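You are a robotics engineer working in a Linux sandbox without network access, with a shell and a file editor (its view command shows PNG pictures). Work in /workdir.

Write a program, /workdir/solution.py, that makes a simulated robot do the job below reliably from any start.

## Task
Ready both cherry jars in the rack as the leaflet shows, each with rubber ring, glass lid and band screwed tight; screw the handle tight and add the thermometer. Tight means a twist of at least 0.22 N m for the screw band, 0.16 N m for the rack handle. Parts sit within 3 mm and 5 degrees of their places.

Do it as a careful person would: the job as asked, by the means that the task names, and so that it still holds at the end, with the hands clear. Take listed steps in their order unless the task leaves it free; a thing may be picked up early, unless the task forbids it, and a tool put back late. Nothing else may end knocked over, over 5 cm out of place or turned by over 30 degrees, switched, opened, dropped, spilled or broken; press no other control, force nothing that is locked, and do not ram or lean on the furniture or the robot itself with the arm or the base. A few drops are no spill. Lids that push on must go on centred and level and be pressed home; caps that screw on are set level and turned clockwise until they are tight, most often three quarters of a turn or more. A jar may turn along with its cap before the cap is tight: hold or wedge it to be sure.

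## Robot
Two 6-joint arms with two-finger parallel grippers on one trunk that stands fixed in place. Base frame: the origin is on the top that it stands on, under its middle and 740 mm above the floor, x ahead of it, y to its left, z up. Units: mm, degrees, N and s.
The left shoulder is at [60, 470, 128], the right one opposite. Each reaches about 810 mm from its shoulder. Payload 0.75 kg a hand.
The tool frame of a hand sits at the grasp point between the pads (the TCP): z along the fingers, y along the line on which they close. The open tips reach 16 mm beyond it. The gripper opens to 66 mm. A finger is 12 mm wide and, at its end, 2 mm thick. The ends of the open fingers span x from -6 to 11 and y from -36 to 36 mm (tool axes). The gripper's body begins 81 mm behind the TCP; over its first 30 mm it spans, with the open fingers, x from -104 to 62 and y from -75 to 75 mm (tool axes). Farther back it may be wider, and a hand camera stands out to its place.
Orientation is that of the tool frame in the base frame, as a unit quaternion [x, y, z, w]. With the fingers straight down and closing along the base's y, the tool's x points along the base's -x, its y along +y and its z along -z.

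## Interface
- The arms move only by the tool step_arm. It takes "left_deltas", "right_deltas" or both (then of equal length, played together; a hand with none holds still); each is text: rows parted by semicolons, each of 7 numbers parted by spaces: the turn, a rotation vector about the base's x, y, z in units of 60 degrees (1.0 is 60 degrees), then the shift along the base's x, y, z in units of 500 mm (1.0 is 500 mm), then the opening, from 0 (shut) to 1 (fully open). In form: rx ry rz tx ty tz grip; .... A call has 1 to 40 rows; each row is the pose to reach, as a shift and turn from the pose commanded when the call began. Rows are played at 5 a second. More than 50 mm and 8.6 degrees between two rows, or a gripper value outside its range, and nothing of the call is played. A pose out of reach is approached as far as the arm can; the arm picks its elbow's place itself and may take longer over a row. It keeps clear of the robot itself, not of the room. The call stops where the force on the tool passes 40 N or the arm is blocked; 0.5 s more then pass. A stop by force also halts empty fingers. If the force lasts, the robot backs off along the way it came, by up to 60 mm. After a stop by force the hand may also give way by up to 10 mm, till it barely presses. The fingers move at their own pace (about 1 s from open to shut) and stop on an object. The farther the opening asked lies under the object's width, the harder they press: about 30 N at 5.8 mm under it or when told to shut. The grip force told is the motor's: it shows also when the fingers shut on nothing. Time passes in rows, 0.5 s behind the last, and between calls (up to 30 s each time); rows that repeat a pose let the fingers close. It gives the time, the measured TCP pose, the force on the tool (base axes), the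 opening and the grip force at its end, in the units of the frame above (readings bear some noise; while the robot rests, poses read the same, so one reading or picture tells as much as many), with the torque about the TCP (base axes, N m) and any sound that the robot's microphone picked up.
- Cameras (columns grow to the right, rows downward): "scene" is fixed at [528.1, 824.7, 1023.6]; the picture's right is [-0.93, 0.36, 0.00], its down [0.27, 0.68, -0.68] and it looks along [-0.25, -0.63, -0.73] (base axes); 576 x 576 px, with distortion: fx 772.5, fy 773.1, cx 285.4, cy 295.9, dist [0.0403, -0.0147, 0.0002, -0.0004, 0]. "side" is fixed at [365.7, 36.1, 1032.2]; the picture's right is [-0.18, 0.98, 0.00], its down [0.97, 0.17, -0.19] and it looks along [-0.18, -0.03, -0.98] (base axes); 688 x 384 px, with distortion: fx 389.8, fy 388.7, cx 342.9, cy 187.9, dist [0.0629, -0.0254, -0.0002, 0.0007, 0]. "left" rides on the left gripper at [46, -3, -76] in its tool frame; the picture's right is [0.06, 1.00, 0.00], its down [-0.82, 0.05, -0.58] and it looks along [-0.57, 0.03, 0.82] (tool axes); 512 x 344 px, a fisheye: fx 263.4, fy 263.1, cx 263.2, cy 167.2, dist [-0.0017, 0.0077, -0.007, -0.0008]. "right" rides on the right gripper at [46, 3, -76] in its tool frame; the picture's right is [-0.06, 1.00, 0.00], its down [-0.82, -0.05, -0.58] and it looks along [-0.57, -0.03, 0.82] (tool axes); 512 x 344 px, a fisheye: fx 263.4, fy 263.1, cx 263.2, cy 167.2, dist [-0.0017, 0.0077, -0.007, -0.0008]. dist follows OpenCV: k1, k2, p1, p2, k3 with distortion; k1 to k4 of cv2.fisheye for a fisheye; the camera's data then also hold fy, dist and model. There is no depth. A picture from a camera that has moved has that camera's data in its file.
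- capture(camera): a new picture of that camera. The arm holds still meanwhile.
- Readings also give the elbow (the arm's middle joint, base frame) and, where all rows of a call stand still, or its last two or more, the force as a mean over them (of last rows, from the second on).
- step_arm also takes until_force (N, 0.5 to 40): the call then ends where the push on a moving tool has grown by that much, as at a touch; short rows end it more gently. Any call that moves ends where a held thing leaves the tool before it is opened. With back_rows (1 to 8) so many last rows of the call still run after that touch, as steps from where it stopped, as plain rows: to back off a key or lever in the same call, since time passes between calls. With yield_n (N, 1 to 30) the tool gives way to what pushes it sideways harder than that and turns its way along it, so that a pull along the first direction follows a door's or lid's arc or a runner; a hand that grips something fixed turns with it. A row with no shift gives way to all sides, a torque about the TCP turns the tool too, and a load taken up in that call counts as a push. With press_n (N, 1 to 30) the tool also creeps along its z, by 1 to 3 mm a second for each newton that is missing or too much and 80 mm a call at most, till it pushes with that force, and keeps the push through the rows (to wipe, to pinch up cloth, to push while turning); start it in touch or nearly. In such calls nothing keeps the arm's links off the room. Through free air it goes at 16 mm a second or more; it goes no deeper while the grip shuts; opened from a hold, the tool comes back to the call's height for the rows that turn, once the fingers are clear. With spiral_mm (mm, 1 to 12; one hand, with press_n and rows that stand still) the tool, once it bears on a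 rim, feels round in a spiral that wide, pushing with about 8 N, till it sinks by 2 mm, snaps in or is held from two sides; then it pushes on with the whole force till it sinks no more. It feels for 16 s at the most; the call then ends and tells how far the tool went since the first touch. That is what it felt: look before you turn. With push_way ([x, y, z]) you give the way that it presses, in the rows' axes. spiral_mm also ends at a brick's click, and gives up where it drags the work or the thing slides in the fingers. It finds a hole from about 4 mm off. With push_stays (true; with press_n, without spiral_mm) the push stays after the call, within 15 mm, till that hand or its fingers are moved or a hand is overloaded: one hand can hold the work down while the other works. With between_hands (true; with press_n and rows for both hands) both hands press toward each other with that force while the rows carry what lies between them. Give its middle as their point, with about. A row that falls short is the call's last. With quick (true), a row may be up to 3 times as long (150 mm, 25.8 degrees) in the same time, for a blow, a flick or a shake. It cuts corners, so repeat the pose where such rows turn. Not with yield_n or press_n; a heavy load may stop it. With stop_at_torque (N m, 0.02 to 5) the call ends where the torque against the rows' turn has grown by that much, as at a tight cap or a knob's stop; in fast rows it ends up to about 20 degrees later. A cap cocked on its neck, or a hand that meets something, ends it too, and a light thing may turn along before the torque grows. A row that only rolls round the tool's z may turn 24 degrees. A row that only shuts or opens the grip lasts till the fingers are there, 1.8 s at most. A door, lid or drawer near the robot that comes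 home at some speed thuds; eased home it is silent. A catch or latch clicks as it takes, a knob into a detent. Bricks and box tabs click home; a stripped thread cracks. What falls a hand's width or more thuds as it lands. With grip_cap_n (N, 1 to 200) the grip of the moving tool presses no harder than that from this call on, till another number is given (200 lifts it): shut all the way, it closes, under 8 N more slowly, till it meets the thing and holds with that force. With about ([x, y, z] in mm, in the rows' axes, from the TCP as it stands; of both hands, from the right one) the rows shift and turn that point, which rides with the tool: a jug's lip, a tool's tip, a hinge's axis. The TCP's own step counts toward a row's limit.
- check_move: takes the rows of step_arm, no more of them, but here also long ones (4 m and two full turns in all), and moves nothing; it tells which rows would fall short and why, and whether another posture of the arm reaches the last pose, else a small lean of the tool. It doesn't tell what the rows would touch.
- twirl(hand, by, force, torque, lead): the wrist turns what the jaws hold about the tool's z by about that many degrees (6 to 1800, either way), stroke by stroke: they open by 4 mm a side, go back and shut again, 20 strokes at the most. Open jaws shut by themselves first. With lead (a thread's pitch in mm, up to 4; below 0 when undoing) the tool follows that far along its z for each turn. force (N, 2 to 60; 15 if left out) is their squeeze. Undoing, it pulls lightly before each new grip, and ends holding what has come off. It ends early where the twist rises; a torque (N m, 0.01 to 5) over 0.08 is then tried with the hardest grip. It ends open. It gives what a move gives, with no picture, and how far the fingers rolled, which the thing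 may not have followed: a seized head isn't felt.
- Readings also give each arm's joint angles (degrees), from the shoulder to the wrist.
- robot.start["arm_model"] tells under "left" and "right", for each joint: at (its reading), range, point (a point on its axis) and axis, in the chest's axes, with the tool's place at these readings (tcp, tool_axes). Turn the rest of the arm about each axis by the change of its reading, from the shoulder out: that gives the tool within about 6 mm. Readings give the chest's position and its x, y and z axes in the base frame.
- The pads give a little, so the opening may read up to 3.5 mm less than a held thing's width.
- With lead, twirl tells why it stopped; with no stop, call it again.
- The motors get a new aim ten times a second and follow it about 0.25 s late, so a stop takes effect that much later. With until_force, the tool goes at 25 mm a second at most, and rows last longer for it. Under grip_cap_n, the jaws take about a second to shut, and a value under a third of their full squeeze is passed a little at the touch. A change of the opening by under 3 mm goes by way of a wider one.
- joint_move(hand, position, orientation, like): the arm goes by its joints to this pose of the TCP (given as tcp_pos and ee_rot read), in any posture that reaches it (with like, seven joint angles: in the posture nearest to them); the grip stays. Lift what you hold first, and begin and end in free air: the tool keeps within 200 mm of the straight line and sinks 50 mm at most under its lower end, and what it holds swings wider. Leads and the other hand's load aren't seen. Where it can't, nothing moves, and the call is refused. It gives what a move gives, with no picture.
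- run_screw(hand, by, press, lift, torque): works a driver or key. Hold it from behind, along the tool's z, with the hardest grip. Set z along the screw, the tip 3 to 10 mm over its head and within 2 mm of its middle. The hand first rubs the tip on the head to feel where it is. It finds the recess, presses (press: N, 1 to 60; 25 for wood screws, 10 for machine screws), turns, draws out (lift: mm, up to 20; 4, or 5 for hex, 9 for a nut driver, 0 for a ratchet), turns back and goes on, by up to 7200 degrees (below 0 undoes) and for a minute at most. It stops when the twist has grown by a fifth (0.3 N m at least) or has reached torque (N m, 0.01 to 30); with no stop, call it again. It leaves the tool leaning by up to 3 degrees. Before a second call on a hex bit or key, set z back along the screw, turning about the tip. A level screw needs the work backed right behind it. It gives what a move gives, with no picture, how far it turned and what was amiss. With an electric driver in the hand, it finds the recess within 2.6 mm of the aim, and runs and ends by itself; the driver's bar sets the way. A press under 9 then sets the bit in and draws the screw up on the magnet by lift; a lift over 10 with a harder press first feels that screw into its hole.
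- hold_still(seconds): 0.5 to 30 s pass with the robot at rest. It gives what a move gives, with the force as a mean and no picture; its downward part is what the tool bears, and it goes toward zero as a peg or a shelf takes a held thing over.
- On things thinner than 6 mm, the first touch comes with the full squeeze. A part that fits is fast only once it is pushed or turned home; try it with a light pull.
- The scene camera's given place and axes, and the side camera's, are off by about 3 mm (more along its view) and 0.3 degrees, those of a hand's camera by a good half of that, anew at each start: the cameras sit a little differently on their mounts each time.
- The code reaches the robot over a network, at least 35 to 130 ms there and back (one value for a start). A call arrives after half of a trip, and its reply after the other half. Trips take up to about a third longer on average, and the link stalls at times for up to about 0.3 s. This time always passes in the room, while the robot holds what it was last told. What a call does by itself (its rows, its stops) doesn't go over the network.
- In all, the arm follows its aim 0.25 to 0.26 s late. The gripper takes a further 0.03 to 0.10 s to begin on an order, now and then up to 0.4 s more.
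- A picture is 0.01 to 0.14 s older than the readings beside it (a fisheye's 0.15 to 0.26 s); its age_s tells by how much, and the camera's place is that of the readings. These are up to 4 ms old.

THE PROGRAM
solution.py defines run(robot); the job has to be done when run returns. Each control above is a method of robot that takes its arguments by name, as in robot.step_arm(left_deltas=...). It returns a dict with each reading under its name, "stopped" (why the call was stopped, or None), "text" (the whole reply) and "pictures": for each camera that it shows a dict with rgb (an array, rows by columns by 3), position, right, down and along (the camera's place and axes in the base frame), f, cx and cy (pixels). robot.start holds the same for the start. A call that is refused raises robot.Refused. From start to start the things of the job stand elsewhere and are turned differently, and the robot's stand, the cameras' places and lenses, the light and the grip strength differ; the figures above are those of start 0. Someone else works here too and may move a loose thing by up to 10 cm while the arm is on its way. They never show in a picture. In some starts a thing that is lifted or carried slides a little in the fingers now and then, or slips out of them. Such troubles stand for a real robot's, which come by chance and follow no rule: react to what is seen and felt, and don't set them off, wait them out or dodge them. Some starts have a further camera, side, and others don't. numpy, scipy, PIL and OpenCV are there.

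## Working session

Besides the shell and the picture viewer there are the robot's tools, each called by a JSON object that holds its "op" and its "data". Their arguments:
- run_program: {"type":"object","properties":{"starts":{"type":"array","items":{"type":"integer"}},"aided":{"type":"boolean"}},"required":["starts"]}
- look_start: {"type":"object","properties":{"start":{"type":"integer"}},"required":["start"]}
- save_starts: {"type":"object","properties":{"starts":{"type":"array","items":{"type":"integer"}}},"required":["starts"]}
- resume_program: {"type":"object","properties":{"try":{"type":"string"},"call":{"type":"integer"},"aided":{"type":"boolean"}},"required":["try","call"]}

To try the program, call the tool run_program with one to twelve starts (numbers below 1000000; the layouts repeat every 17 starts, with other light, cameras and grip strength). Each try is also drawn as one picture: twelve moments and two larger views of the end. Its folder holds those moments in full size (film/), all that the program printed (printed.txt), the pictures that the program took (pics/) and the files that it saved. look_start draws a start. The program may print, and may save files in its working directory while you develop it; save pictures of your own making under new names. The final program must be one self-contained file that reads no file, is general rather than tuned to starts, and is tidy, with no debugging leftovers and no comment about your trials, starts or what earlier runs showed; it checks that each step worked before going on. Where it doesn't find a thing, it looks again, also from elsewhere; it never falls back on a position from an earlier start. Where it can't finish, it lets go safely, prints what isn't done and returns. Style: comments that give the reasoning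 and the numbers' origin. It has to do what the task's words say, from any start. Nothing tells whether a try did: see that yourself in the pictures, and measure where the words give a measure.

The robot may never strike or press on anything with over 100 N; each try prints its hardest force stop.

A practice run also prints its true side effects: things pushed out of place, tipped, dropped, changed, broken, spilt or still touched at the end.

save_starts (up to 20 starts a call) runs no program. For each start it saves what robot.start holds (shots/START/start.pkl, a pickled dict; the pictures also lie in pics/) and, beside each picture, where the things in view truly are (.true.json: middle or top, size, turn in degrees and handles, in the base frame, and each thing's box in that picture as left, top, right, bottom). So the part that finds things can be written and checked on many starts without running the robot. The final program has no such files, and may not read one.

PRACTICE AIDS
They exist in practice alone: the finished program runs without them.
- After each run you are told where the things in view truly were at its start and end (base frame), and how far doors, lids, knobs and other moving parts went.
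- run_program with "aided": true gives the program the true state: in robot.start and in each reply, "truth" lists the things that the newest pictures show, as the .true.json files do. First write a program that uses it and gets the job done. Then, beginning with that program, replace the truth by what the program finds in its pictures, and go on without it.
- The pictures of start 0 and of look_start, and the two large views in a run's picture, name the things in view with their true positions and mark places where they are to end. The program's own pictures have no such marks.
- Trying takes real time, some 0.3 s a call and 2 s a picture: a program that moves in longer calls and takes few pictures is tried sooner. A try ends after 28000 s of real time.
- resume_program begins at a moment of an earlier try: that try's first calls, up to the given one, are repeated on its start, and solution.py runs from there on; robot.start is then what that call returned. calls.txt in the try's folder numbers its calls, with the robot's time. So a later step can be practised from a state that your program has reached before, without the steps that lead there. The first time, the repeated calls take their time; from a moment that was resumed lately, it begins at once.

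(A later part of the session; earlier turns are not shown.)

{"op": "run_program", "data": {"starts": [18,29,41,45,30,22,23,25], "aided": true}}

```text
start 18: the program ran to its end; ended at 2165 s after 1592 calls; force stops 0; side effects: none; picture: runs/023_start18/film.png
truly, at the start (base frame, mm): boiler rack middle [197.0, 2.0, 22.0], turned 59.0 degrees; open jar of cherries middle [56.0, -174.0, 53.0], turned 113.0 degrees; rubber ring middle [266.0, -283.0, 18.0], turned 85.0 degrees; glass lid middle [288.0, 177.0, 6.0], turned 97.0 degrees; open jar of cherries middle [175.0, -289.0, 53.0], turned 65.0 degrees; rubber ring middle [274.0, -203.0, 18.0], turned 85.0 degrees; glass lid middle [330.0, 262.0, 6.0], turned 102.0 degrees; bottling thermometer middle [4.0, 188.0, 82.0], turned 102.0 degrees; screw band middle [179.0, 177.0, 14.0], turned 98.0 degrees; screw band middle [136.0, 285.0, 14.0], turned 128.0 degrees; rack handle middle [20.0, 110.0, 88.0], turned 102.0 degrees; ring board middle [270.0, -243.0, 8.0], turned 85.0 degrees; handle holder middle [12.0, 149.0, 20.0], turned 102.0 degrees
truly, at the end (base frame, mm): boiler rack middle [196.0, 11.0, 22.0], turned 55.0 degrees; open jar of cherries middle [159.0, -43.0, 61.0], turned 96.0 degrees; rubber ring middle [234.0, 64.0, 106.0], turned 161.0 degrees; glass lid middle [159.0, -43.0, 114.0], turned 85.0 degrees; open jar of cherries middle [235.0, 64.0, 61.0], turned 81.0 degrees; rubber ring middle [159.0, -43.0, 106.0], turned 132.0 degrees; glass lid middle [235.0, 65.0, 114.0], turned 70.0 degrees; bottling thermometer middle [231.0, -13.0, 84.0], turned -5.0 degrees; screw band middle [235.0, 64.0, 108.0], turned -44.0 degrees; screw band middle [159.0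, -43.0, 108.0], turned -172.0 degrees; rack handle middle [196.0, 11.0, 94.0], turned 83.0 degrees; ring board middle [269.0, -244.0, 8.0], turned 85.0 degrees

start 29: the program ran to its end; ended at 1659 s after 1066 calls; force stops 0; side effects: none; picture: runs/023_start29/film.png
truly, at the start (base frame, mm): boiler rack middle [165.0, 2.0, 22.0], turned -66.0 degrees; open jar of cherries middle [203.0, 184.0, 53.0], turned -81.0 degrees; rubber ring middle [6.0, 335.0, 18.0], turned -78.0 degrees; glass lid middle [-14.0, -115.0, 6.0], turned -72.0 degrees; open jar of cherries middle [217.0, 296.0, 53.0], turned -83.0 degrees; rubber ring middle [23.0, 257.0, 18.0], turned -78.0 degrees; glass lid middle [19.0, -229.0, 6.0], turned -68.0 degrees; bottling thermometer middle [247.0, -266.0, 82.0], turned -59.0 degrees; screw band middle [102.0, -178.0, 14.0], turned -102.0 degrees; screw band middle [109.0, -302.0, 14.0], turned -83.0 degrees; rack handle middle [206.0, -198.0, 88.0], turned -59.0 degrees; leaflet middle [463.0, 88.0, 133.0], turned -98.0 degrees; handle holder middle [226.0, -232.0, 20.0], turned -59.0 degrees; ring board middle [14.0, 296.0, 8.0], turned -78.0 degrees
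truly, at the end (base frame, mm): boiler rack middle [167.0, 3.0, 22.0], turned -65.0 degrees; open jar of cherries middle [194.0, -55.0, 61.0], turned -157.0 degrees; rubber ring middle [138.0, 62.0, 106.0], turned -26.0 degrees; glass lid middle [194.0, -55.0, 114.0], turned 116.0 degrees; open jar of cherries middle [138.0, 62.0, 61.0], turned -115.0 degrees; rubber ring middle [194.0, -56.0, 106.0], turned -86.0 degrees; glass lid middle [138.0, 62.0, 114.0], turned -85.0 degrees; bottling thermometer middle [128.0, -15.0, 84.0], turned -82.0 degrees; screw band middle [194.0, -55.0, 108.0], turned 8.0 degrees; screw band middle [138.0, 62.0, 108.0], turned 95.0 degrees; rack handle middle [167.0, 3.0, 94.0], turned -35.0 degrees; handle holder middle [226.0, -232.0, 20.0], turned -59.0 degrees; star anise jar middle [533.0, -535.0, 55.0], turned -102.0 degrees; ring board middle [31.0, 306.0, 8.0], turned -57.0 degrees; pectin jar middle [545.0, -635.0, 55.0], turned -82.0 degrees

start 41: the program ran to its end; ended at 1167 s after 784 calls; force stops 0; side effects: bottling rack is still touched; bottling handle is still touched; picture: runs/023_start41/film.png
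truly, at the start (base frame, mm): boiler rack middle [152.0, -67.0, 22.0], turned 84.0 degrees; open jar of cherries middle [20.0, -201.0, 53.0], turned 72.0 degrees; rubber ring middle [266.0, -377.0, 18.0], turned 112.0 degrees; glass lid middle [261.0, 91.0, 6.0], turned 100.0 degrees; open jar of cherries middle [128.0, -258.0, 53.0], turned 108.0 degrees; rubber ring middle [236.0, -303.0, 18.0], turned 112.0 degrees; glass lid middle [245.0, 198.0, 6.0], turned 67.0 degrees; bottling thermometer middle [26.0, 258.0, 82.0], turned 109.0 degrees; screw band middle [179.0, 106.0, 14.0], turned 81.0 degrees; screw band middle [140.0, 201.0, 14.0], turned 94.0 degrees; rack handle middle [52.0, 183.0, 88.0], turned 109.0 degrees; ring board middle [251.0, -340.0, 8.0], turned 112.0 degrees; handle holder middle [39.0, 220.0, 20.0], turned 109.0 degrees
truly, at the end (base frame, mm): boiler rack middle [74.0, -70.0, 22.0], turned 84.0 degrees; open jar of cherries middle [69.0, -135.0, 61.0], turned 50.0 degrees; rubber ring middle [79.0, -4.0, 106.0], turned 175.0 degrees; glass lid middle [69.0, -135.0, 114.0], turned 135.0 degrees; open jar of cherries middle [80.0, -3.0, 61.0], turned 110.0 degrees; rubber ring middle [69.0, -136.0, 106.0], turned 146.0 degrees; glass lid middle [80.0, -4.0, 114.0], turned 40.0 degrees; bottling thermometer middle [26.0, 258.0, 82.0], turned 109.0 degrees; screw band middle [69.0, -135.0, 108.0], turned -101.0 degrees; screw band middle [80.0, -3.0, 108.0], turned 179.0 degrees; rack handle middle [133.0, 195.0, 125.0], turned 130.0 degrees; handle holder middle [39.0, 220.0, 20.0], turned 109.0 degrees; ring board middle [251.0, -340.0, 8.0], turned 112.0 degrees
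FAILED handle onto its stud the rack handle sits badly in the fingers
Traceback (most recent call last):
  File "solution.py", line 1802, in run
    step()
    ~~~~^^
  File "solution.py", line 1791, in <lambda>
    ("handle tight", lambda: self.tighten(self.stud)),
                             ~~~~~~~~~~~~^^^^^^^^^^^
  File "solution.py", line 1758, in tighten
    holder, cup, axes, screwer, stroke = self.plan_hold(place)
                                         ~~~~~~~~~~~~~~^^^^^^^
  File "solution.py", line 1684, in plan_hold
    merit, room, stroke = self.stroke_for(screwer, part, np.vstack([cloud, arm_shell(holder, p, axes, 58)]))
                          ~~~~~~~~~~~~~~~^^^^^^^^^^^^^^^^^^^^^^^^^^^^^^^^^^^^^^^^^^^^^^^^^^^^^^^^^^^^^^^^^^^
  File "solution.py", line 1658, in stroke_for
    poses = [[pose_over(arm, part, axes, height) for height in (-6, 12)] for axes in way]
              ~~~~~~~~~^^^^^^^^^^^^^^^^^^^^^^^^^
  File "solution.py", line 1375, in pose_over
    return arm.raised(part.at(part.kind.waist) - axes @ part.kind.pinch + last * UP, axes, height - last)
                                                 ~~~~~^~~~~~~~~~~~~~~~~
ValueError: matmul: Input operand 1 does not have enough dimensions (has 0, gufunc core with signature (n?,k),(k,m?)->(n?,m?) requires 1)

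start 45: the program ran to its end; ended at 1520 s after 1034 calls; force stops 0; side effects: none; picture: runs/023_start45/film.png
truly, at the start (base frame, mm): boiler rack middle [171.0, 46.0, 22.0], turned 89.0 degrees; open jar of cherries middle [64.0, -140.0, 53.0], turned 60.0 degrees; rubber ring middle [240.0, -212.0, 18.0], turned 80.0 degrees; glass lid middle [303.0, 135.0, 6.0], turned 85.0 degrees; open jar of cherries middle [129.0, -250.0, 53.0], turned 58.0 degrees; rubber ring middle [254.0, -134.0, 18.0], turned 80.0 degrees; glass lid middle [229.0, 235.0, 6.0], turned 84.0 degrees; bottling thermometer middle [43.0, 208.0, 82.0], turned 57.0 degrees; screw band middle [152.0, 229.0, 14.0], turned 89.0 degrees; screw band middle [41.0, 314.0, 14.0], turned 109.0 degrees; rack handle middle [0.0, 141.0, 88.0], turned 57.0 degrees; ring board middle [247.0, -173.0, 8.0], turned 80.0 degrees; handle holder middle [22.0, 175.0, 20.0], turned 57.0 degrees
truly, at the end (base frame, mm): boiler rack middle [172.0, 46.0, 22.0], turned 87.0 degrees; open jar of cherries middle [170.0, -19.0, 61.0], turned 46.0 degrees; rubber ring middle [175.0, 113.0, 106.0], turned 138.0 degrees; glass lid middle [175.0, 113.0, 114.0], turned 64.0 degrees; open jar of cherries middle [175.0, 114.0, 61.0], turned 66.0 degrees; rubber ring middle [170.0, -19.0, 106.0], turned 137.0 degrees; glass lid middle [170.0, -20.0, 114.0], turned 38.0 degrees; bottling thermometer middle [215.0, 44.0, 84.0], turned -28.0 degrees; screw band middle [170.0, -19.0, 108.0], turned 123.0 degrees; screw band middle [175.0, 114.0, 108.0], turned -35.0 degrees; rack handle middle [172.0, 46.0, 94.0], turned 103.0 degrees; ring board middle [247.0, -173.0, 8.0], turned 80.0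 degrees; handle holder middle [22.0, 175.0, 20.0], turned 57.0 degrees

start 30: the program ran to its end; ended at 1485 s after 990 calls; force stops 0; side effects: none; picture: runs/023_start30/film.png
truly, at the start (base frame, mm): boiler rack middle [190.0, 110.0, 22.0], turned 71.0 degrees; open jar of cherries middle [135.0, -62.0, 53.0], turned 107.0 degrees; rubber ring middle [286.0, -246.0, 18.0], turned 82.0 degrees; glass lid middle [328.0, 181.0, 6.0], turned 116.0 degrees; open jar of cherries middle [176.0, -176.0, 53.0], turned 113.0 degrees; rubber ring middle [296.0, -167.0, 18.0], turned 82.0 degrees; glass lid middle [296.0, 322.0, 6.0], turned 78.0 degrees; bottling thermometer middle [39.0, 268.0, 82.0], turned 97.0 degrees; screw band middle [166.0, 285.0, 14.0], turned 79.0 degrees; screw band middle [194.0, 377.0, 14.0], turned 63.0 degrees; rack handle middle [50.0, 189.0, 88.0], turned 97.0 degrees; ring board middle [291.0, -207.0, 8.0], turned 82.0 degrees; handle holder middle [45.0, 228.0, 20.0], turned 97.0 degrees
truly, at the end (base frame, mm): boiler rack middle [191.0, 113.0, 22.0], turned 71.0 degrees; open jar of cherries middle [214.0, 175.0, 61.0], turned 124.0 degrees; rubber ring middle [214.0, 175.0, 106.0], turned 133.0 degrees; glass lid middle [214.0, 175.0, 114.0], turned 87.0 degrees; open jar of cherries middle [170.0, 52.0, 61.0], turned 120.0 degrees; rubber ring middle [170.0, 52.0, 106.0], turned 134.0 degrees; glass lid middle [170.0, 52.0, 114.0], turned 30.0 degrees; bottling thermometer middle [232.0, 98.0, 84.0], turned -2.0 degrees; screw band middle [170.0, 52.0, 108.0], turned -166.0 degrees; screw band middle [214.0, 175.0, 108.0], turned -152.0 degrees; rack handle middle [191.0, 113.0, 94.0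], turned 127.0 degrees; ring board middle [290.0, -207.0, 8.0], turned 82.0 degrees; handle holder middle [45.0, 228.0, 20.0], turned 97.0 degrees

start 22: the program ran to its end; ended at 1558 s after 1027 calls; force stops 0; side effects: none; picture: runs/023_start22/film.png
truly, at the start (base frame, mm): boiler rack middle [160.0, 5.0, 22.0], turned -73.0 degrees; open jar of cherries middle [176.0, 193.0, 53.0], turned -68.0 degrees; rubber ring middle [60.0, 273.0, 18.0], turned -124.0 degrees; glass lid middle [19.0, -178.0, 6.0], turned -104.0 degrees; open jar of cherries middle [246.0, 305.0, 53.0], turned -89.0 degrees; rubber ring middle [16.0, 207.0, 18.0], turned -124.0 degrees; glass lid middle [7.0, -317.0, 6.0], turned -98.0 degrees; bottling thermometer middle [217.0, -295.0, 82.0], turned -103.0 degrees; screw band middle [114.0, -185.0, 14.0], turned -80.0 degrees; screw band middle [105.0, -271.0, 14.0], turned -93.0 degrees; rack handle middle [235.0, -217.0, 88.0], turned -103.0 degrees; leaflet middle [474.0, -104.0, 133.0], turned -91.0 degrees; handle holder middle [226.0, -256.0, 20.0], turned -103.0 degrees; ring board middle [38.0, 240.0, 8.0], turned -124.0 degrees
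truly, at the end (base frame, mm): boiler rack middle [164.0, 2.0, 22.0], turned -72.0 degrees; open jar of cherries middle [143.0, 63.0, 61.0], turned -77.0 degrees; rubber ring middle [143.0, 64.0, 106.0], turned -138.0 degrees; glass lid middle [184.0, -61.0, 114.0], turned -129.0 degrees; open jar of cherries middle [184.0, -61.0, 61.0], turned -124.0 degrees; rubber ring middle [185.0, -61.0, 106.0], turned -139.0 degrees; glass lid middle [143.0, 64.0, 114.0], turned -127.0 degrees; bottling thermometer middle [122.0, -12.0, 84.0], turned -139.0 degrees; screw band middle [184.0, -61.0, 108.0], turned 57.0 degrees; screw band middle [143.0, 63.0, 108.0], turned 13.0 degrees; rack handle middle [164.0, 2.0, 94.0], turned -75.0 degrees; handle holder middle [226.0, -256.0, 20.0], turned -103.0 degrees; star anise jar middle [533.0, -535.0, 55.0], turned -102.0 degrees; pectin jar middle [545.0, -635.0, 55.0], turned -82.0 degrees; ring board middle [38.0, 241.0, 8.0], turned -124.0 degrees; leaflet middle [474.0, -104.0, 133.0], turned -91.0 degrees

start 23: the program ran to its end; ended at 1573 s after 1046 calls; force stops 0; side effects: none; picture: runs/023_start23/film.png
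truly, at the start (base frame, mm): boiler rack middle [135.0, 9.0, 22.0], turned 80.0 degrees; open jar of cherries middle [115.0, -174.0, 53.0], turned 68.0 degrees; rubber ring middle [293.0, -219.0, 18.0], turned 98.0 degrees; glass lid middle [308.0, 43.0, 6.0], turned 66.0 degrees; open jar of cherries middle [132.0, -336.0, 53.0], turned 109.0 degrees; rubber ring middle [282.0, -140.0, 18.0], turned 98.0 degrees; glass lid middle [336.0, 235.0, 6.0], turned 86.0 degrees; bottling thermometer middle [74.0, 287.0, 82.0], turned 105.0 degrees; screw band middle [178.0, 188.0, 14.0], turned 86.0 degrees; screw band middle [247.0, 278.0, 14.0], turned 106.0 degrees; rack handle middle [95.0, 210.0, 88.0], turned 105.0 degrees; ring board middle [287.0, -179.0, 8.0], turned 98.0 degrees; handle holder middle [85.0, 248.0, 20.0], turned 105.0 degrees
truly, at the end (base frame, mm): boiler rack middle [134.0, 11.0, 22.0], turned 77.0 degrees; open jar of cherries middle [119.0, -55.0, 61.0], turned 65.0 degrees; rubber ring middle [150.0, 75.0, 106.0], turned 79.0 degrees; glass lid middle [150.0, 75.0, 114.0], turned 47.0 degrees; open jar of cherries middle [150.0, 75.0, 61.0], turned 37.0 degrees; rubber ring middle [119.0, -55.0, 106.0], turned 141.0 degrees; glass lid middle [119.0, -55.0, 114.0], turned 40.0 degrees; bottling thermometer middle [176.0, 2.0, 84.0], turned 5.0 degrees; screw band middle [119.0, -55.0, 108.0], turned 149.0 degrees; screw band middle [150.0, 75.0, 108.0], turned -117.0 degrees; rack handle middle [134.0, 11.0, 94.0], turned 108.0 degrees; handle holder middle [85.0, 248.0, 20.0], turned 105.0 degrees; ring board middle [287.0, -179.0, 8.0], turned 98.0 degrees

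start 25: the program ran to its end; ended at 1478 s after 985 calls; force stops 0; side effects: none; picture: runs/023_start25/film.png
truly, at the start (base frame, mm): boiler rack middle [174.0, 10.0, 22.0], turned 83.0 degrees; open jar of cherries middle [45.0, -177.0, 53.0], turned 95.0 degrees; rubber ring middle [315.0, -282.0, 18.0], turned 104.0 degrees; glass lid middle [303.0, 74.0, 6.0], turned 66.0 degrees; open jar of cherries middle [177.0, -265.0, 53.0], turned 100.0 degrees; rubber ring middle [296.0, -204.0, 18.0], turned 104.0 degrees; glass lid middle [327.0, 205.0, 6.0], turned 109.0 degrees; bottling thermometer middle [39.0, 267.0, 82.0], turned 85.0 degrees; screw band middle [161.0, 190.0, 14.0], turned 97.0 degrees; screw band middle [236.0, 283.0, 14.0], turned 124.0 degrees; rack handle middle [32.0, 187.0, 88.0], turned 85.0 degrees; ring board middle [306.0, -243.0, 8.0], turned 104.0 degrees; handle holder middle [36.0, 227.0, 20.0], turned 85.0 degrees
truly, at the end (base frame, mm): boiler rack middle [176.0, 6.0, 22.0], turned 82.0 degrees; open jar of cherries middle [168.0, -60.0, 61.0], turned 74.0 degrees; rubber ring middle [186.0, 72.0, 106.0], turned 157.0 degrees; glass lid middle [186.0, 72.0, 114.0], turned 32.0 degrees; open jar of cherries middle [186.0, 72.0, 61.0], turned 115.0 degrees; rubber ring middle [168.0, -59.0, 106.0], turned 135.0 degrees; glass lid middle [168.0, -59.0, 114.0], turned 71.0 degrees; bottling thermometer middle [219.0, 0.0, 84.0], turned -11.0 degrees; screw band middle [186.0, 72.0, 108.0], turned 137.0 degrees; screw band middle [168.0, -60.0, 108.0], turned -150.0 degrees; rack handle middle [119.0, -20.0, 16.0], turned 134.0 degrees; ring board middle [305.0, -243.0, 8.0], turned 103.0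 degrees; handle holder middle [36.0, 227.0, 20.0], turned 85.0 degrees
FAILED handle tight the stud is not where it was
```

```bash
cd /workdir; for s in 18 29 41 45 30 22 23 25; do echo "== $s"; grep "TROUBLE\|MISFIT\|FAILED\|seek\|not found" runs/023_start$s/dev.txt | grep -v TEXT | cut -c1-130 | head -14; done; echo; awk '/##### handle onto/,0' runs/023_start41/dev.txt | grep -v "TEXT\|   lower\|  wind" | cut -c1-210 | head -50
```

```text
== 18
369 TROUBLE the jar does not go into its place r rack [197, 2, 22] y59.0 t0 | erries [56, -174, 53] y113.0 t0 | ss lid [288, 177, 
636 TROUBLE the jar does not go into its place r rack [197, 3, 22] y59.0 t0 | erries [233, 61, 94] y94.0 t6 | ss lid [288, 177, 6]
== 29
126 TROUBLE the left arm was stopped: stopped in row 11 (left hand): the held thing left the tool; the commanded pose is now the m
== 41
358 TROUBLE the screw band has been moved r rack [152, -67, 22] y84.0 t0 | erries [145, -132, 61] y48.0 t0 | r ring [158, -2, 106]
728 TROUBLE the left arm was stopped: stopped in row 1 (left hand): the held thing left the tool; the commanded pose is now the me
778 TROUBLE the rack handle has swung in the fingers r rack [74, -70, 22] y84.0 t0 | erries [69, -135, 61] y50.0 t0 | r ring [82, 
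784 FAILED handle onto its stud the rack handle sits badly in the fingers
== 45
== 30
== 22
== 23
181 TROUBLE the right arm was stopped: stopped in row 3 (right hand): the held thing left the tool; the commanded pose is now the 
== 25
819 seek the left arm was stopped: stopped in row 2 (left hand): it sank and bears again, or is held from two sides; the commanded
854 TROUBLE the stud is not where it was r rack [175, 9, 22] y83.0 t0 | erries [167, -57, 61] y75.0 t0 | r ring [184, 73, 107] y15
887 TROUBLE the stud is not where it was r rack [176, 7, 22] y82.0 t0 | erries [168, -59, 61] y74.0 t0 | r ring [186, 69, 107] y15
920 TROUBLE the stud is not where it was r rack [176, 6, 22] y82.0 t0 | erries [168, -60, 61] y74.0 t0 | r ring [185, 72, 107] y15
927 FAILED handle tight the stud is not where it was

705 ##### handle onto its stud t 1031.9
705 ===== rack handle stud left -80.08 6.0
711 locate tube [1.2  0.8  0.39] 0.83 None
711 locate stud [ 0.15 -0.32  0.  ] 0.73
711 pick rack handle [ 52.43 181.43   4.52] heading -90
718 close [ 53.96 182.04   4.77] [ 0.21 -0.09 -0.05] 1.0 ('off', array([ 2. , -1. , -1.7]), [6.0, 169.0], 'tilt', 0)
726 gripped 30.7 [-0.  -0.6 -0.8] turn [-0.04  0.32  0.58]
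728 TROUBLE the left arm was stopped: stopped in row 1 (left hand): the held thing left the tool; the commanded pose is now the measured one r rack [152, -67, 22] y84.0 t0 | erries [144, -133, 61] y48.0 t0 | r 
734 ===== rack handle stud left -79.93 6.0
738 locate tube [-0.39  0.03  0.43] 0.92 None
738 locate stud [-0.09  0.23 -0.  ] 0.54
738 pick rack handle [ 50.62 181.81   4.3 ] heading -90
745 close [ 53.09 182.71   4.79] [ 0.15 -0.04 -0.16] 1.0 ('off', array([ 1.1, -0.3, -1.7]), [6.0, 169.0], 'tilt', 0)
752 gripped 30.7 [ 0.14 -0.21 -1.49] turn [ 0.04  0.21 -0.04]
759 in hand [ 16.29   0.74 153.9 ] [0.05 0.74 1.22] top [-0.26 -0.16  1.25] tilt 0.28 0.83 ('off', array([ 2.7, -0.1, -1.2]), [27.0, 190.0], 'tilt', 0)
767 inserted rack handle [ 4.75 -6.63  3.62] [-2.8  8.3 11. ] ([158.0, -71.0, 99.0], [17.0, 180.0], 0, 124.0)
769 in hand [ 16.84   0.57 157.46] [ 0.55 -0.17  3.56] top [ 0.55 -0.17  3.56] tilt 0.71 0.97 ('off', array([ 2.2, -0.8, -0.5]), [17.0, 180.0], 'tilt', 0)
769 highest 0.21 [ 4.67 -6.49  0.02] r rack [158, -71, 22] y86.0 t0 | erries [151, -137, 61] y50.0 t0 | r ring [162, -7, 106] y180.0 t0 | ss lid [151, -137, 114] y135.0 t0 | erries [163, -7, 61] y115.0 t0 | r r
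775 in hand [ 10.53   3.14 158.24] [-6.31  2.57  0.78] top [ 0.9  -0.24  0.21] tilt 5.21 0.7 ('off', array([ 3. , -0.4, -0.7]), [53.0, 219.0], 'tilt', 5)
778 locate tube [0. 0. 0.] 0.0 None
778    again [0. 0. 0.] 0.0
778 TROUBLE the rack handle has swung in the fingers r rack [74, -70, 22] y84.0 t0 | erries [69, -135, 61] y50.0 t0 | r ring [82, -4, 106] y-178.0 t0 | ss lid [69, -135, 114] y135.0 t0 | erries [82, -4, 61] y11
784 in hand [-12.95   3.07 158.94] [-23.48  -0.07   0.71] top [3.64 0.36 1.29] tilt 11.7 0.17 ('off', array([  1.9,  36.2, -20.5]), [56.0, 195.0], 'tilt', 50)
784 FAILED handle onto its stud the rack handle sits badly in the fingers
784 ##### handle tight t 1166.8
784 ##### tighten stud t 1166.8
```

```bash
cd /workdir; awk '/##### handle onto/,0' runs/023_start25/dev.txt | grep -v "TEXT" | cut -c1-230 | head -120
```

```text
784 ##### handle onto its stud t 1110.8
784 ===== rack handle stud left -75.93 0.0
792 locate tube [0.89 1.55 0.18] 1.0 None
792 locate stud [ 0.08 -0.55 -0.  ] 0.58
792 pick rack handle [ 35.69 188.95   3.87] heading -90
799 close [ 34.98 188.87   5.51] [-0.06 -0.28  0.92] 1.0 ('off', array([ 3. ,  1.9, -1. ]), [6.0, 169.0], 'tilt', 0)
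800    lower [ 0.73 -0.09  7.05] [-0.8 -0.5  4.1] [-1.    1.    1.   -1.32 -1.    0.61]
801    lower [ 0.7  -0.43  4.58] [0.4 0.  3.2] [-1.01  0.91  1.47 -0.13 -1.96  0.43]
802    lower [ 0.57 -0.77  0.29] [0.1 0.4 3.9] [-1.25  0.71  1.21  1.22 -0.28  0.24]
804 gripped 30.4 [ 0.31 -0.8  -1.45] turn [0.1  0.13 0.19]
810 in hand [ -8.51   0.14 152.24] [-9.55  0.14 -1.31] top [ 1.49  0.43 -0.92] tilt 4.2 0.64 ('off', array([ 3.6, -1.4,  0.5]), [25.0, 188.0], 'tilt', 1)
813    lower [ 1.11 -1.07 19.17] [ 0.4 -0.9  2.1] [-1.    1.    1.    1.   -1.    0.57]
814    lower [-0.3   0.46 13.97] [ 0.7 -2.5  1.8] [-0.69  0.96  0.66  0.02 -0.78  0.7 ]
815    lower [-0.3   0.   10.21] [ 0.3 -3.2  2.3] [-0.77  0.92  0.6  -0.17 -0.5   0.75]
816    lower [-0.03  0.38  7.16] [ 0.8 -2.   2.2] [-0.55  0.9   0.53 -0.35 -0.55  1.26]
817    lower [0.06 0.83 4.65] [ 1.  -5.1  9.4] [-0.33  0.9   0.41 -0.39 -0.8   1.75]
819 seek the left arm was stopped: stopped in row 2 (left hand): it sank and bears again, or is held from two sides; the commanded pose is now the measured one
819 inserted rack handle [-0.33 -0.62 -6.58] [ 2.9 -8.9 10.7] ([172.0, 13.0, 94.0], [11.0, 177.0], 6, 109.0)
821 in hand [ -8.39   0.19 151.78] [ 0.12  0.05 -0.47] top [ 0.12  0.05 -0.47] tilt 0.94 0.88 ('off', array([ 4.4, -3.1, -1.6]), [11.0, 177.0], 'tilt', 6)
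821 highest -5.87 [-0.2  -0.71 -6.13] r rack [174, 9, 22] y83.0 t0 | erries [167, -56, 61] y74.0 t0 | r ring [183, 75, 106] y155.0 t0 | ss lid [183, 75, 114] y30.0 t0 | erries [183, 75, 61] y113.0 t0 | r ring [168, -55, 106] y136.
828 SITS rack handle [-0.79  2.45 -0.78] tilt 0.0 0.17 True ('off', array([57.3, 32.3, 81.7]), [-3.0, 35.0], 'tilt', 90)
828 ##### handle tight t 1181.8
828 ##### tighten stud t 1181.8
828 ===== hold left first cup merit 19 heading -132 lean 84 roll -56 right roll 140 lean 0 stroke 280
833 rack_in [(array([66.,  0.]), array([169.2 , -54.96])), (array([66.,  0.]), array([186.29,  76.94])), (array([-66.,   0.]), array([169.2 , -54.96])), (array([-66.,   0.]), array([186.29,  76.94])), (array([  0. , -43.3]), array
833 RACK [177.75  10.99] 82.62 moved [ 1.7  -0.84] -0.11 r rack [174, 9, 22] y83.0 t0 | err
842 holds 57.0 [ 0.96 -0.5   1.  ] [0.2 2.7 0. ]
847 locate rack handle [-1.23  1.56 -0.14] 0.06 ('off', array([58.5, 31.6, 82.4]), [-3.0, 35.0], 'tilt', 90)
847    again [-1.23  1.56 -0.14] 0.06
850 locate rack handle [ 2.3  -0.66  0.15] 0.04 ('off', array([62. , 29.3, 82.7]), [-2.0, 35.0], 'tilt', 90)
850    again [ 2.3  -0.66  0.15] 0.04
854 rack_in [(array([66.,  0.]), array([185.87,  72.92])), (array([66.,  0.]), array([169.  , -55.77])), (array([-66.,   0.]), array([185.87,  72.92])), (array([-66.,   0.]), array([169.  , -55.77])), (array([  0. , -43.3]), array
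854 RACK [177.43   8.58] 82.53 moved [-0.31 -2.41] -0.09 r rack [175, 9, 22] y83.0 t0 | err
854 TROUBLE the stud is not where it was r rack [175, 9, 22] y83.0 t0 | erries [167, -57, 61] y75.0 t0 | r ring [184, 73, 107] y155.0 t1 | ss lid [183, 72, 115] y30.0 t1 | erries [184, 73, 62] y113.0 t1 | r ring [168, -57, 106] y1
861 ===== hold left first cup merit 19 heading -132 lean 84 roll -56 right roll 140 lean 0 stroke 280
866 rack_in [(array([66.,  0.]), array([187.4,  76.1])), (array([66.,  0.]), array([169.23, -55.44])), (array([-66.,   0.]), array([187.4,  76.1])), (array([-66.,   0.]), array([169.23, -55.44])), (array([  0. , -43.3]), array([21
866 RACK [178.31  10.33] 82.13 moved [0.88 1.75] -0.4 r rack [175, 9, 22] y83.0 t0 | err
875 holds 57.4 [ 1.6  -2.74  2.81] [-0.1  2.9  0.6]
880 locate rack handle [-0.56  3.55  0.06] 0.1 ('off', array([58.8, 33.9, 82.6]), [-2.0, 34.0], 'tilt', 90)
880    again [-0.56  3.55  0.06] 0.1
883 locate rack handle [-0.07 -1.18  0.06] 0.12 ('off', array([59.2, 29.1, 82.6]), [-2.0, 34.0], 'tilt', 90)
883    again [-0.07 -1.18  0.06] 0.12
887 rack_in [(array([66.,  0.]), array([187.93,  68.94])), (array([66.,  0.]), array([169.73, -57.9 ])), (array([-66.,   0.]), array([187.93,  68.94])), (array([-66.,   0.]), array([169.73, -57.9 ])), (array([  0. , -43.3]), array
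887 RACK [178.83   5.52] 81.84 moved [ 0.51 -4.81] -0.3 r rack [176, 7, 22] y82.0 t0 | err
887 TROUBLE the stud is not where it was r rack [176, 7, 22] y82.0 t0 | erries [168, -59, 61] y74.0 t0 | r ring [186, 69, 107] y157.0 t1 | ss lid [185, 69, 115] y32.0 t1 | erries [186, 70, 62] y115.0 t1 | r ring [168, -59, 106] y1
894 ===== hold left first cup merit 19 heading -132 lean 84 roll -56 right roll 140 lean 0 stroke 280
899 rack_in [(array([66.,  0.]), array([189.66,  74.12])), (array([66.,  0.]), array([170.13, -57.49])), (array([-66.,   0.]), array([189.66,  74.12])), (array([-66.,   0.]), array([170.13, -57.49])), (array([  0. , -43.3]), array
899 RACK [179.9    8.32] 81.56 moved [1.07 2.79] -0.28 r rack [176, 6, 22] y82.0 t0 | err
908 holds 57.4 [-0.78  0.34 -1.54] [ 2.7 -1.8 -1.5]
913 locate rack handle [-1.71  3.82  0.01] 0.15 ('off', array([59.2, 32.1, 82.5]), [-2.0, 34.0], 'tilt', 90)
913    again [-1.71  3.82  0.01] 0.15
916 locate rack handle [ 3.56 -0.01  0.03] 0.1 ('off', array([64.5, 28.3, 82.5]), [-2.0, 34.0], 'tilt', 90)
916    again [ 3.56 -0.01  0.03] 0.1
920 rack_in [(array([66.,  0.]), array([187.01,  72.01])), (array([66.,  0.]), array([169.31, -58.29])), (array([-66.,   0.]), array([187.01,  72.01])), (array([-66.,   0.]), array([169.31, -58.29])), (array([  0. , -43.3]), array
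920 RACK [178.16   6.86] 82.26 moved [-1.74 -1.45] 0.7 r rack [176, 6, 22] y82.0 t0 | err
920 TROUBLE the stud is not where it was r rack [176, 6, 22] y82.0 t0 | erries [168, -60, 61] y74.0 t0 | r ring [185, 72, 107] y157.0 t0 | ss lid [185, 72, 116] y32.0 t0 | erries [185, 72, 62] y115.0 t0 | r ring [168, -59, 106] y1
927 FAILED handle tight the stud is not where it was
927 ##### thermometer into its tube t 1386.8
927 ===== thermometer tube left -191.04 0.0
933 locate tube [ 0.45  1.58 -0.02] 0.98 None
933 pick thermometer [ 43.77 269.56  -0.05] heading -95
942 close [ 42.54 267.08   1.51] [-0.05 -0.67 -0.23] 0.75 ('off', array([ 3.5,  0.1, -4.5]), [6.0, 158.0], 'tilt', 0)
943    lower [-0.22  0.52  9.64] [0.3 0.6 3.6] [-1.    1.    1.    1.   -1.   -1.19]
944    lower [-0.45 -1.15  6.06] [-0.7 -0.2  4.8] [-0.93  0.66  1.37  0.43 -0.35 -2.  ]
945    lower [ 0.51 -0.56  2.7 ] [-0.7  0.4  2.5] [ 0.61  0.31  1.61 -0.11 -0.93 -1.  ]
946    lower [ 0.5  -0.16  2.3 ] [ 1.5 -0.1  3.9] [ 0.64  0.34  1.53  0.65 -0.64 -1.  ]
947    lower [0.56 0.72 0.13] [-0.3  0.2  3.9] [ 0.63  0.45  1.39  1.53 -1.27 -0.75]
949 gripped 10.8 [ 0.55  1.26 -0.73] turn [ 0.63 -0.02  0.65]
956 in hand [  2.2    0.41 129.22] [ 2.04  0.41 -2.03] top [ 2.14  0.38 -2.02] tilt 0.83 0.77 ('off', array([ 2.5,  1.9, -7.8]), [34.0, 186.0], 'tilt', 1)
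959    lower [ 0.37  1.02 47.29] [  4.7 -11.5   2.8] [ 1.   -1.12  1.   -1.   -1.   -1.8 ]
960    lower [-0.08  1.82 40.99] [  4.6 -12.7   2.9] [ 0.89 -1.06 -0.18 -0.42  0.36 -1.74]
961    lower [ 0.14  1.23 38.94] [  5.  -12.8   3.1] [ 0.95 -1.04  0.19 -0.01 -1.06 -1.69]
962    lower [ 0.58 -0.08 35.88] [  5.6 -12.4   1.9] [ 0.84 -0.73 -1.13  0.67  2.   -1.82]
963    lower [ 0.26  0.49 33.75] [  5.  -11.9   2.6] [ 0.82 -0.73 -1.02  1.02  1.37 -1.8 ]
964    lower [-0.04 -0.04 31.99] [  4.6 -11.    2.1] [ 0.37 -0.65 -1.11  1.61  1.61 -1.69]
965    lower [ 0.11 -1.27 30.89] [  3.9 -10.9   2.1] [ 0.32 -0.66 -0.49  1.39  1.24 -1.67]
966    lower [ 0.49 -2.22 30.44] [ 3.3 -9.1  2.6] [ 0.34 -0.59  0.12  1.43  0.59 -1.64]
967    lower [-0.08 -1.61 26.82] [  4.2 -10.2   3. ] [ 0.19 -0.6  -0.15  1.26  0.63 -1.64]
968    lower [-1.36 -1.47 23.85] [  2.9 -10.    2.7] [ 0.11 -0.56 -0.15 -0.04  0.14 -1.8 ]
969    lower [-1.37 -1.32 18.74] [  3.2 -11.    1.8] [ 0.14 -0.55 -0.71 -0.06  1.46 -1.9 ]
970    lower [-1.48 -1.12 15.87] [ 2.5 -7.9  0.7] [ 0.11 -0.51 -0.43 -0.03  0.54 -1.28]
971    lower [-1.39 -1.55 13.58] [ 1.9 -7.3  2.5] [ 0.09 -0.51  0.23 -0.04 -0.7  -1.04]
972    lower [-1.6  -0.83  8.04] [ 3.9 -9.5  0.5] [ 0.08 -0.48 -0.5   0.04  0.55 -1.15]
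973    lower [-1.31 -1.4   5.28] [ 3.  -9.3  1.9] [ 0.03 -0.45 -0.12  0.28  0.13 -1.11]
974    lower [-1.5  -1.47  1.98] [ 3.1 -8.2  1.7] [-0.09 -0.46  0.18  0.27 -0.59 -1.08]
975    lower [-1.63 -1.52  0.84] [ 3.3 -7.2  2.1] [-0.14 -0.46  0.49  0.2  -1.35 -0.69]
976    lower [-1.86 -0.5  -1.41] [ 1.7 -6.1  1.9] [-0.09 -0.4  -0.25  0.25 -0.44 -0.83]
976 inserted thermometer [-1.86 -0.5  -1.41] [ 1.7 -6.1  1.9] ([217.0, 1.0, 91.0], [15.0, 167.0], 1, -11.0)
978 in hand [  1.84   0.71 123.73] [-0.36  0.3  -5.5 ] top [-0.36  0.3  -5.5 ] tilt 0.71 0.88 ('off', array([ 1.9,  0.9, -1.4]), [15.0, 167.0], 'tilt', 1)
978 highest 5.67 [-2.36 -0.65  4.08] r rack [176, 6, 22] y82.0 t0 | erries [168, -60, 61] y74.0 t0 | r ring [186, 72, 106] y157.0 t0 | ss lid [186, 72, 114] y32.0 t0 | erries [186, 72, 61] y115.0 t0 | r ring [168, -59, 106] y135.0
982 SITS thermometer [ 0.26 -1.   -1.26] tilt 0.0 0.98 True ('off', array([ 2.8,  1.6, -1.3]), [8.0, 160.0], 'tilt', 0)
985 END r rack [176, 6, 22] y82.0 t0 | erries [168, -60, 61] y74.0 t0 | r ring [186, 72, 106] y157.0 t0 | ss lid [186, 72, 114] y32.0 t0 | erries [186, 72, 61] y115.0 t0 | r ring [168, -59, 106] y135.0 t0 | ss lid [168, -59, 114] 
```

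```bash
cd /workdir; awk '$1>=753 && $1<=780' runs/023_start41/dev.txt | cut -c1-260; sed -n 760,780p runs/023_start41/calls.txt | cut -c1-200
```

```text
759 in hand [ 16.29   0.74 153.9 ] [0.05 0.74 1.22] top [-0.26 -0.16  1.25] tilt 0.28 0.83 ('off', array([ 2.7, -0.1, -1.2]), [27.0, 190.0], 'tilt', 0)
760    lower [ 1.37 -1.09 15.81] [-2.9 14.7 -6.7] [-1.  1. -1.  1.  1. -1.]
761    lower [-1.11  2.92 10.46] [-2.6 10.5 -3.8] [-0.38  0.53  2.   -1.09 -2.   -0.93]
762    lower [-0.27  0.1  10.33] [ 0.5 -3.7  2.5] [-0.35  0.51  2.   -1.27 -1.63 -0.91]
763    lower [ 0.69 -0.74  8.16] [ 1.6 -4.9  3.2] [-0.31  0.5   2.   -0.63 -1.37 -0.88]
764    lower [0.01 0.73 4.54] [ 0.3 -4.1  4.2] [-0.63  0.6   0.26 -0.04  1.33 -0.84]
765    lower [-0.17  0.8   4.54] [ 1.4 -8.2  8.8] [-0.49  0.6   1.26 -0.49 -0.88 -0.81]
767 TEXT None ['the left tool went since the first touch: [5.6, -3.9, -0.9]']
767 inserted rack handle [ 4.75 -6.63  3.62] [-2.8  8.3 11. ] ([158.0, -71.0, 99.0], [17.0, 180.0], 0, 124.0)
769 in hand [ 16.84   0.57 157.46] [ 0.55 -0.17  3.56] top [ 0.55 -0.17  3.56] tilt 0.71 0.97 ('off', array([ 2.2, -0.8, -0.5]), [17.0, 180.0], 'tilt', 0)
769 highest 0.21 [ 4.67 -6.49  0.02] r rack [158, -71, 22] y86.0 t0 | erries [151, -137, 61] y50.0 t0 | r ring [162, -7, 106] y180.0 t0 | ss lid [151, -137, 114] y135.0 t0 | erries [163, -7, 61] y115.0 t0 | r ring [151, -138, 106] y146.0 t0 | ss lid [163, -7, 
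775 in hand [ 10.53   3.14 158.24] [-6.31  2.57  0.78] top [ 0.9  -0.24  0.21] tilt 5.21 0.7 ('off', array([ 3. , -0.4, -0.7]), [53.0, 219.0], 'tilt', 5)
778 locate tube [0. 0. 0.] 0.0 None
778    again [0. 0. 0.] 0.0
778 TROUBLE the rack handle has swung in the fingers r rack [74, -70, 22] y84.0 t0 | erries [69, -135, 61] y50.0 t0 | r ring [82, -4, 106] y-178.0 t0 | ss lid [69, -135, 114] y135.0 t0 | erries [82, -4, 61] y117.0 t0 | r ring [69, -136, 106] y146.0 t0 | ss lid
760 1119.7 s step_arm
761 1120.9 s step_arm
762 1122.1 s step_arm
763 1123.3 s step_arm
764 1124.5 s step_arm
765 1125.8 s step_arm
766 1127.0 s step_arm
767 1144.2 s step_arm
768 1145.4 s step_arm
769 1145.5 s capture
770 1147.4 s step_arm
771 1148.5 s step_arm
772 1150.5 s step_arm
773 1151.7 s step_arm
774 1153.0 s step_arm
775 1153.1 s capture
776 1155.1 s step_arm
777 1156.3 s step_arm
778 1156.4 s capture
779 1158.1 s step_arm
780 1160.3 s step_arm
```

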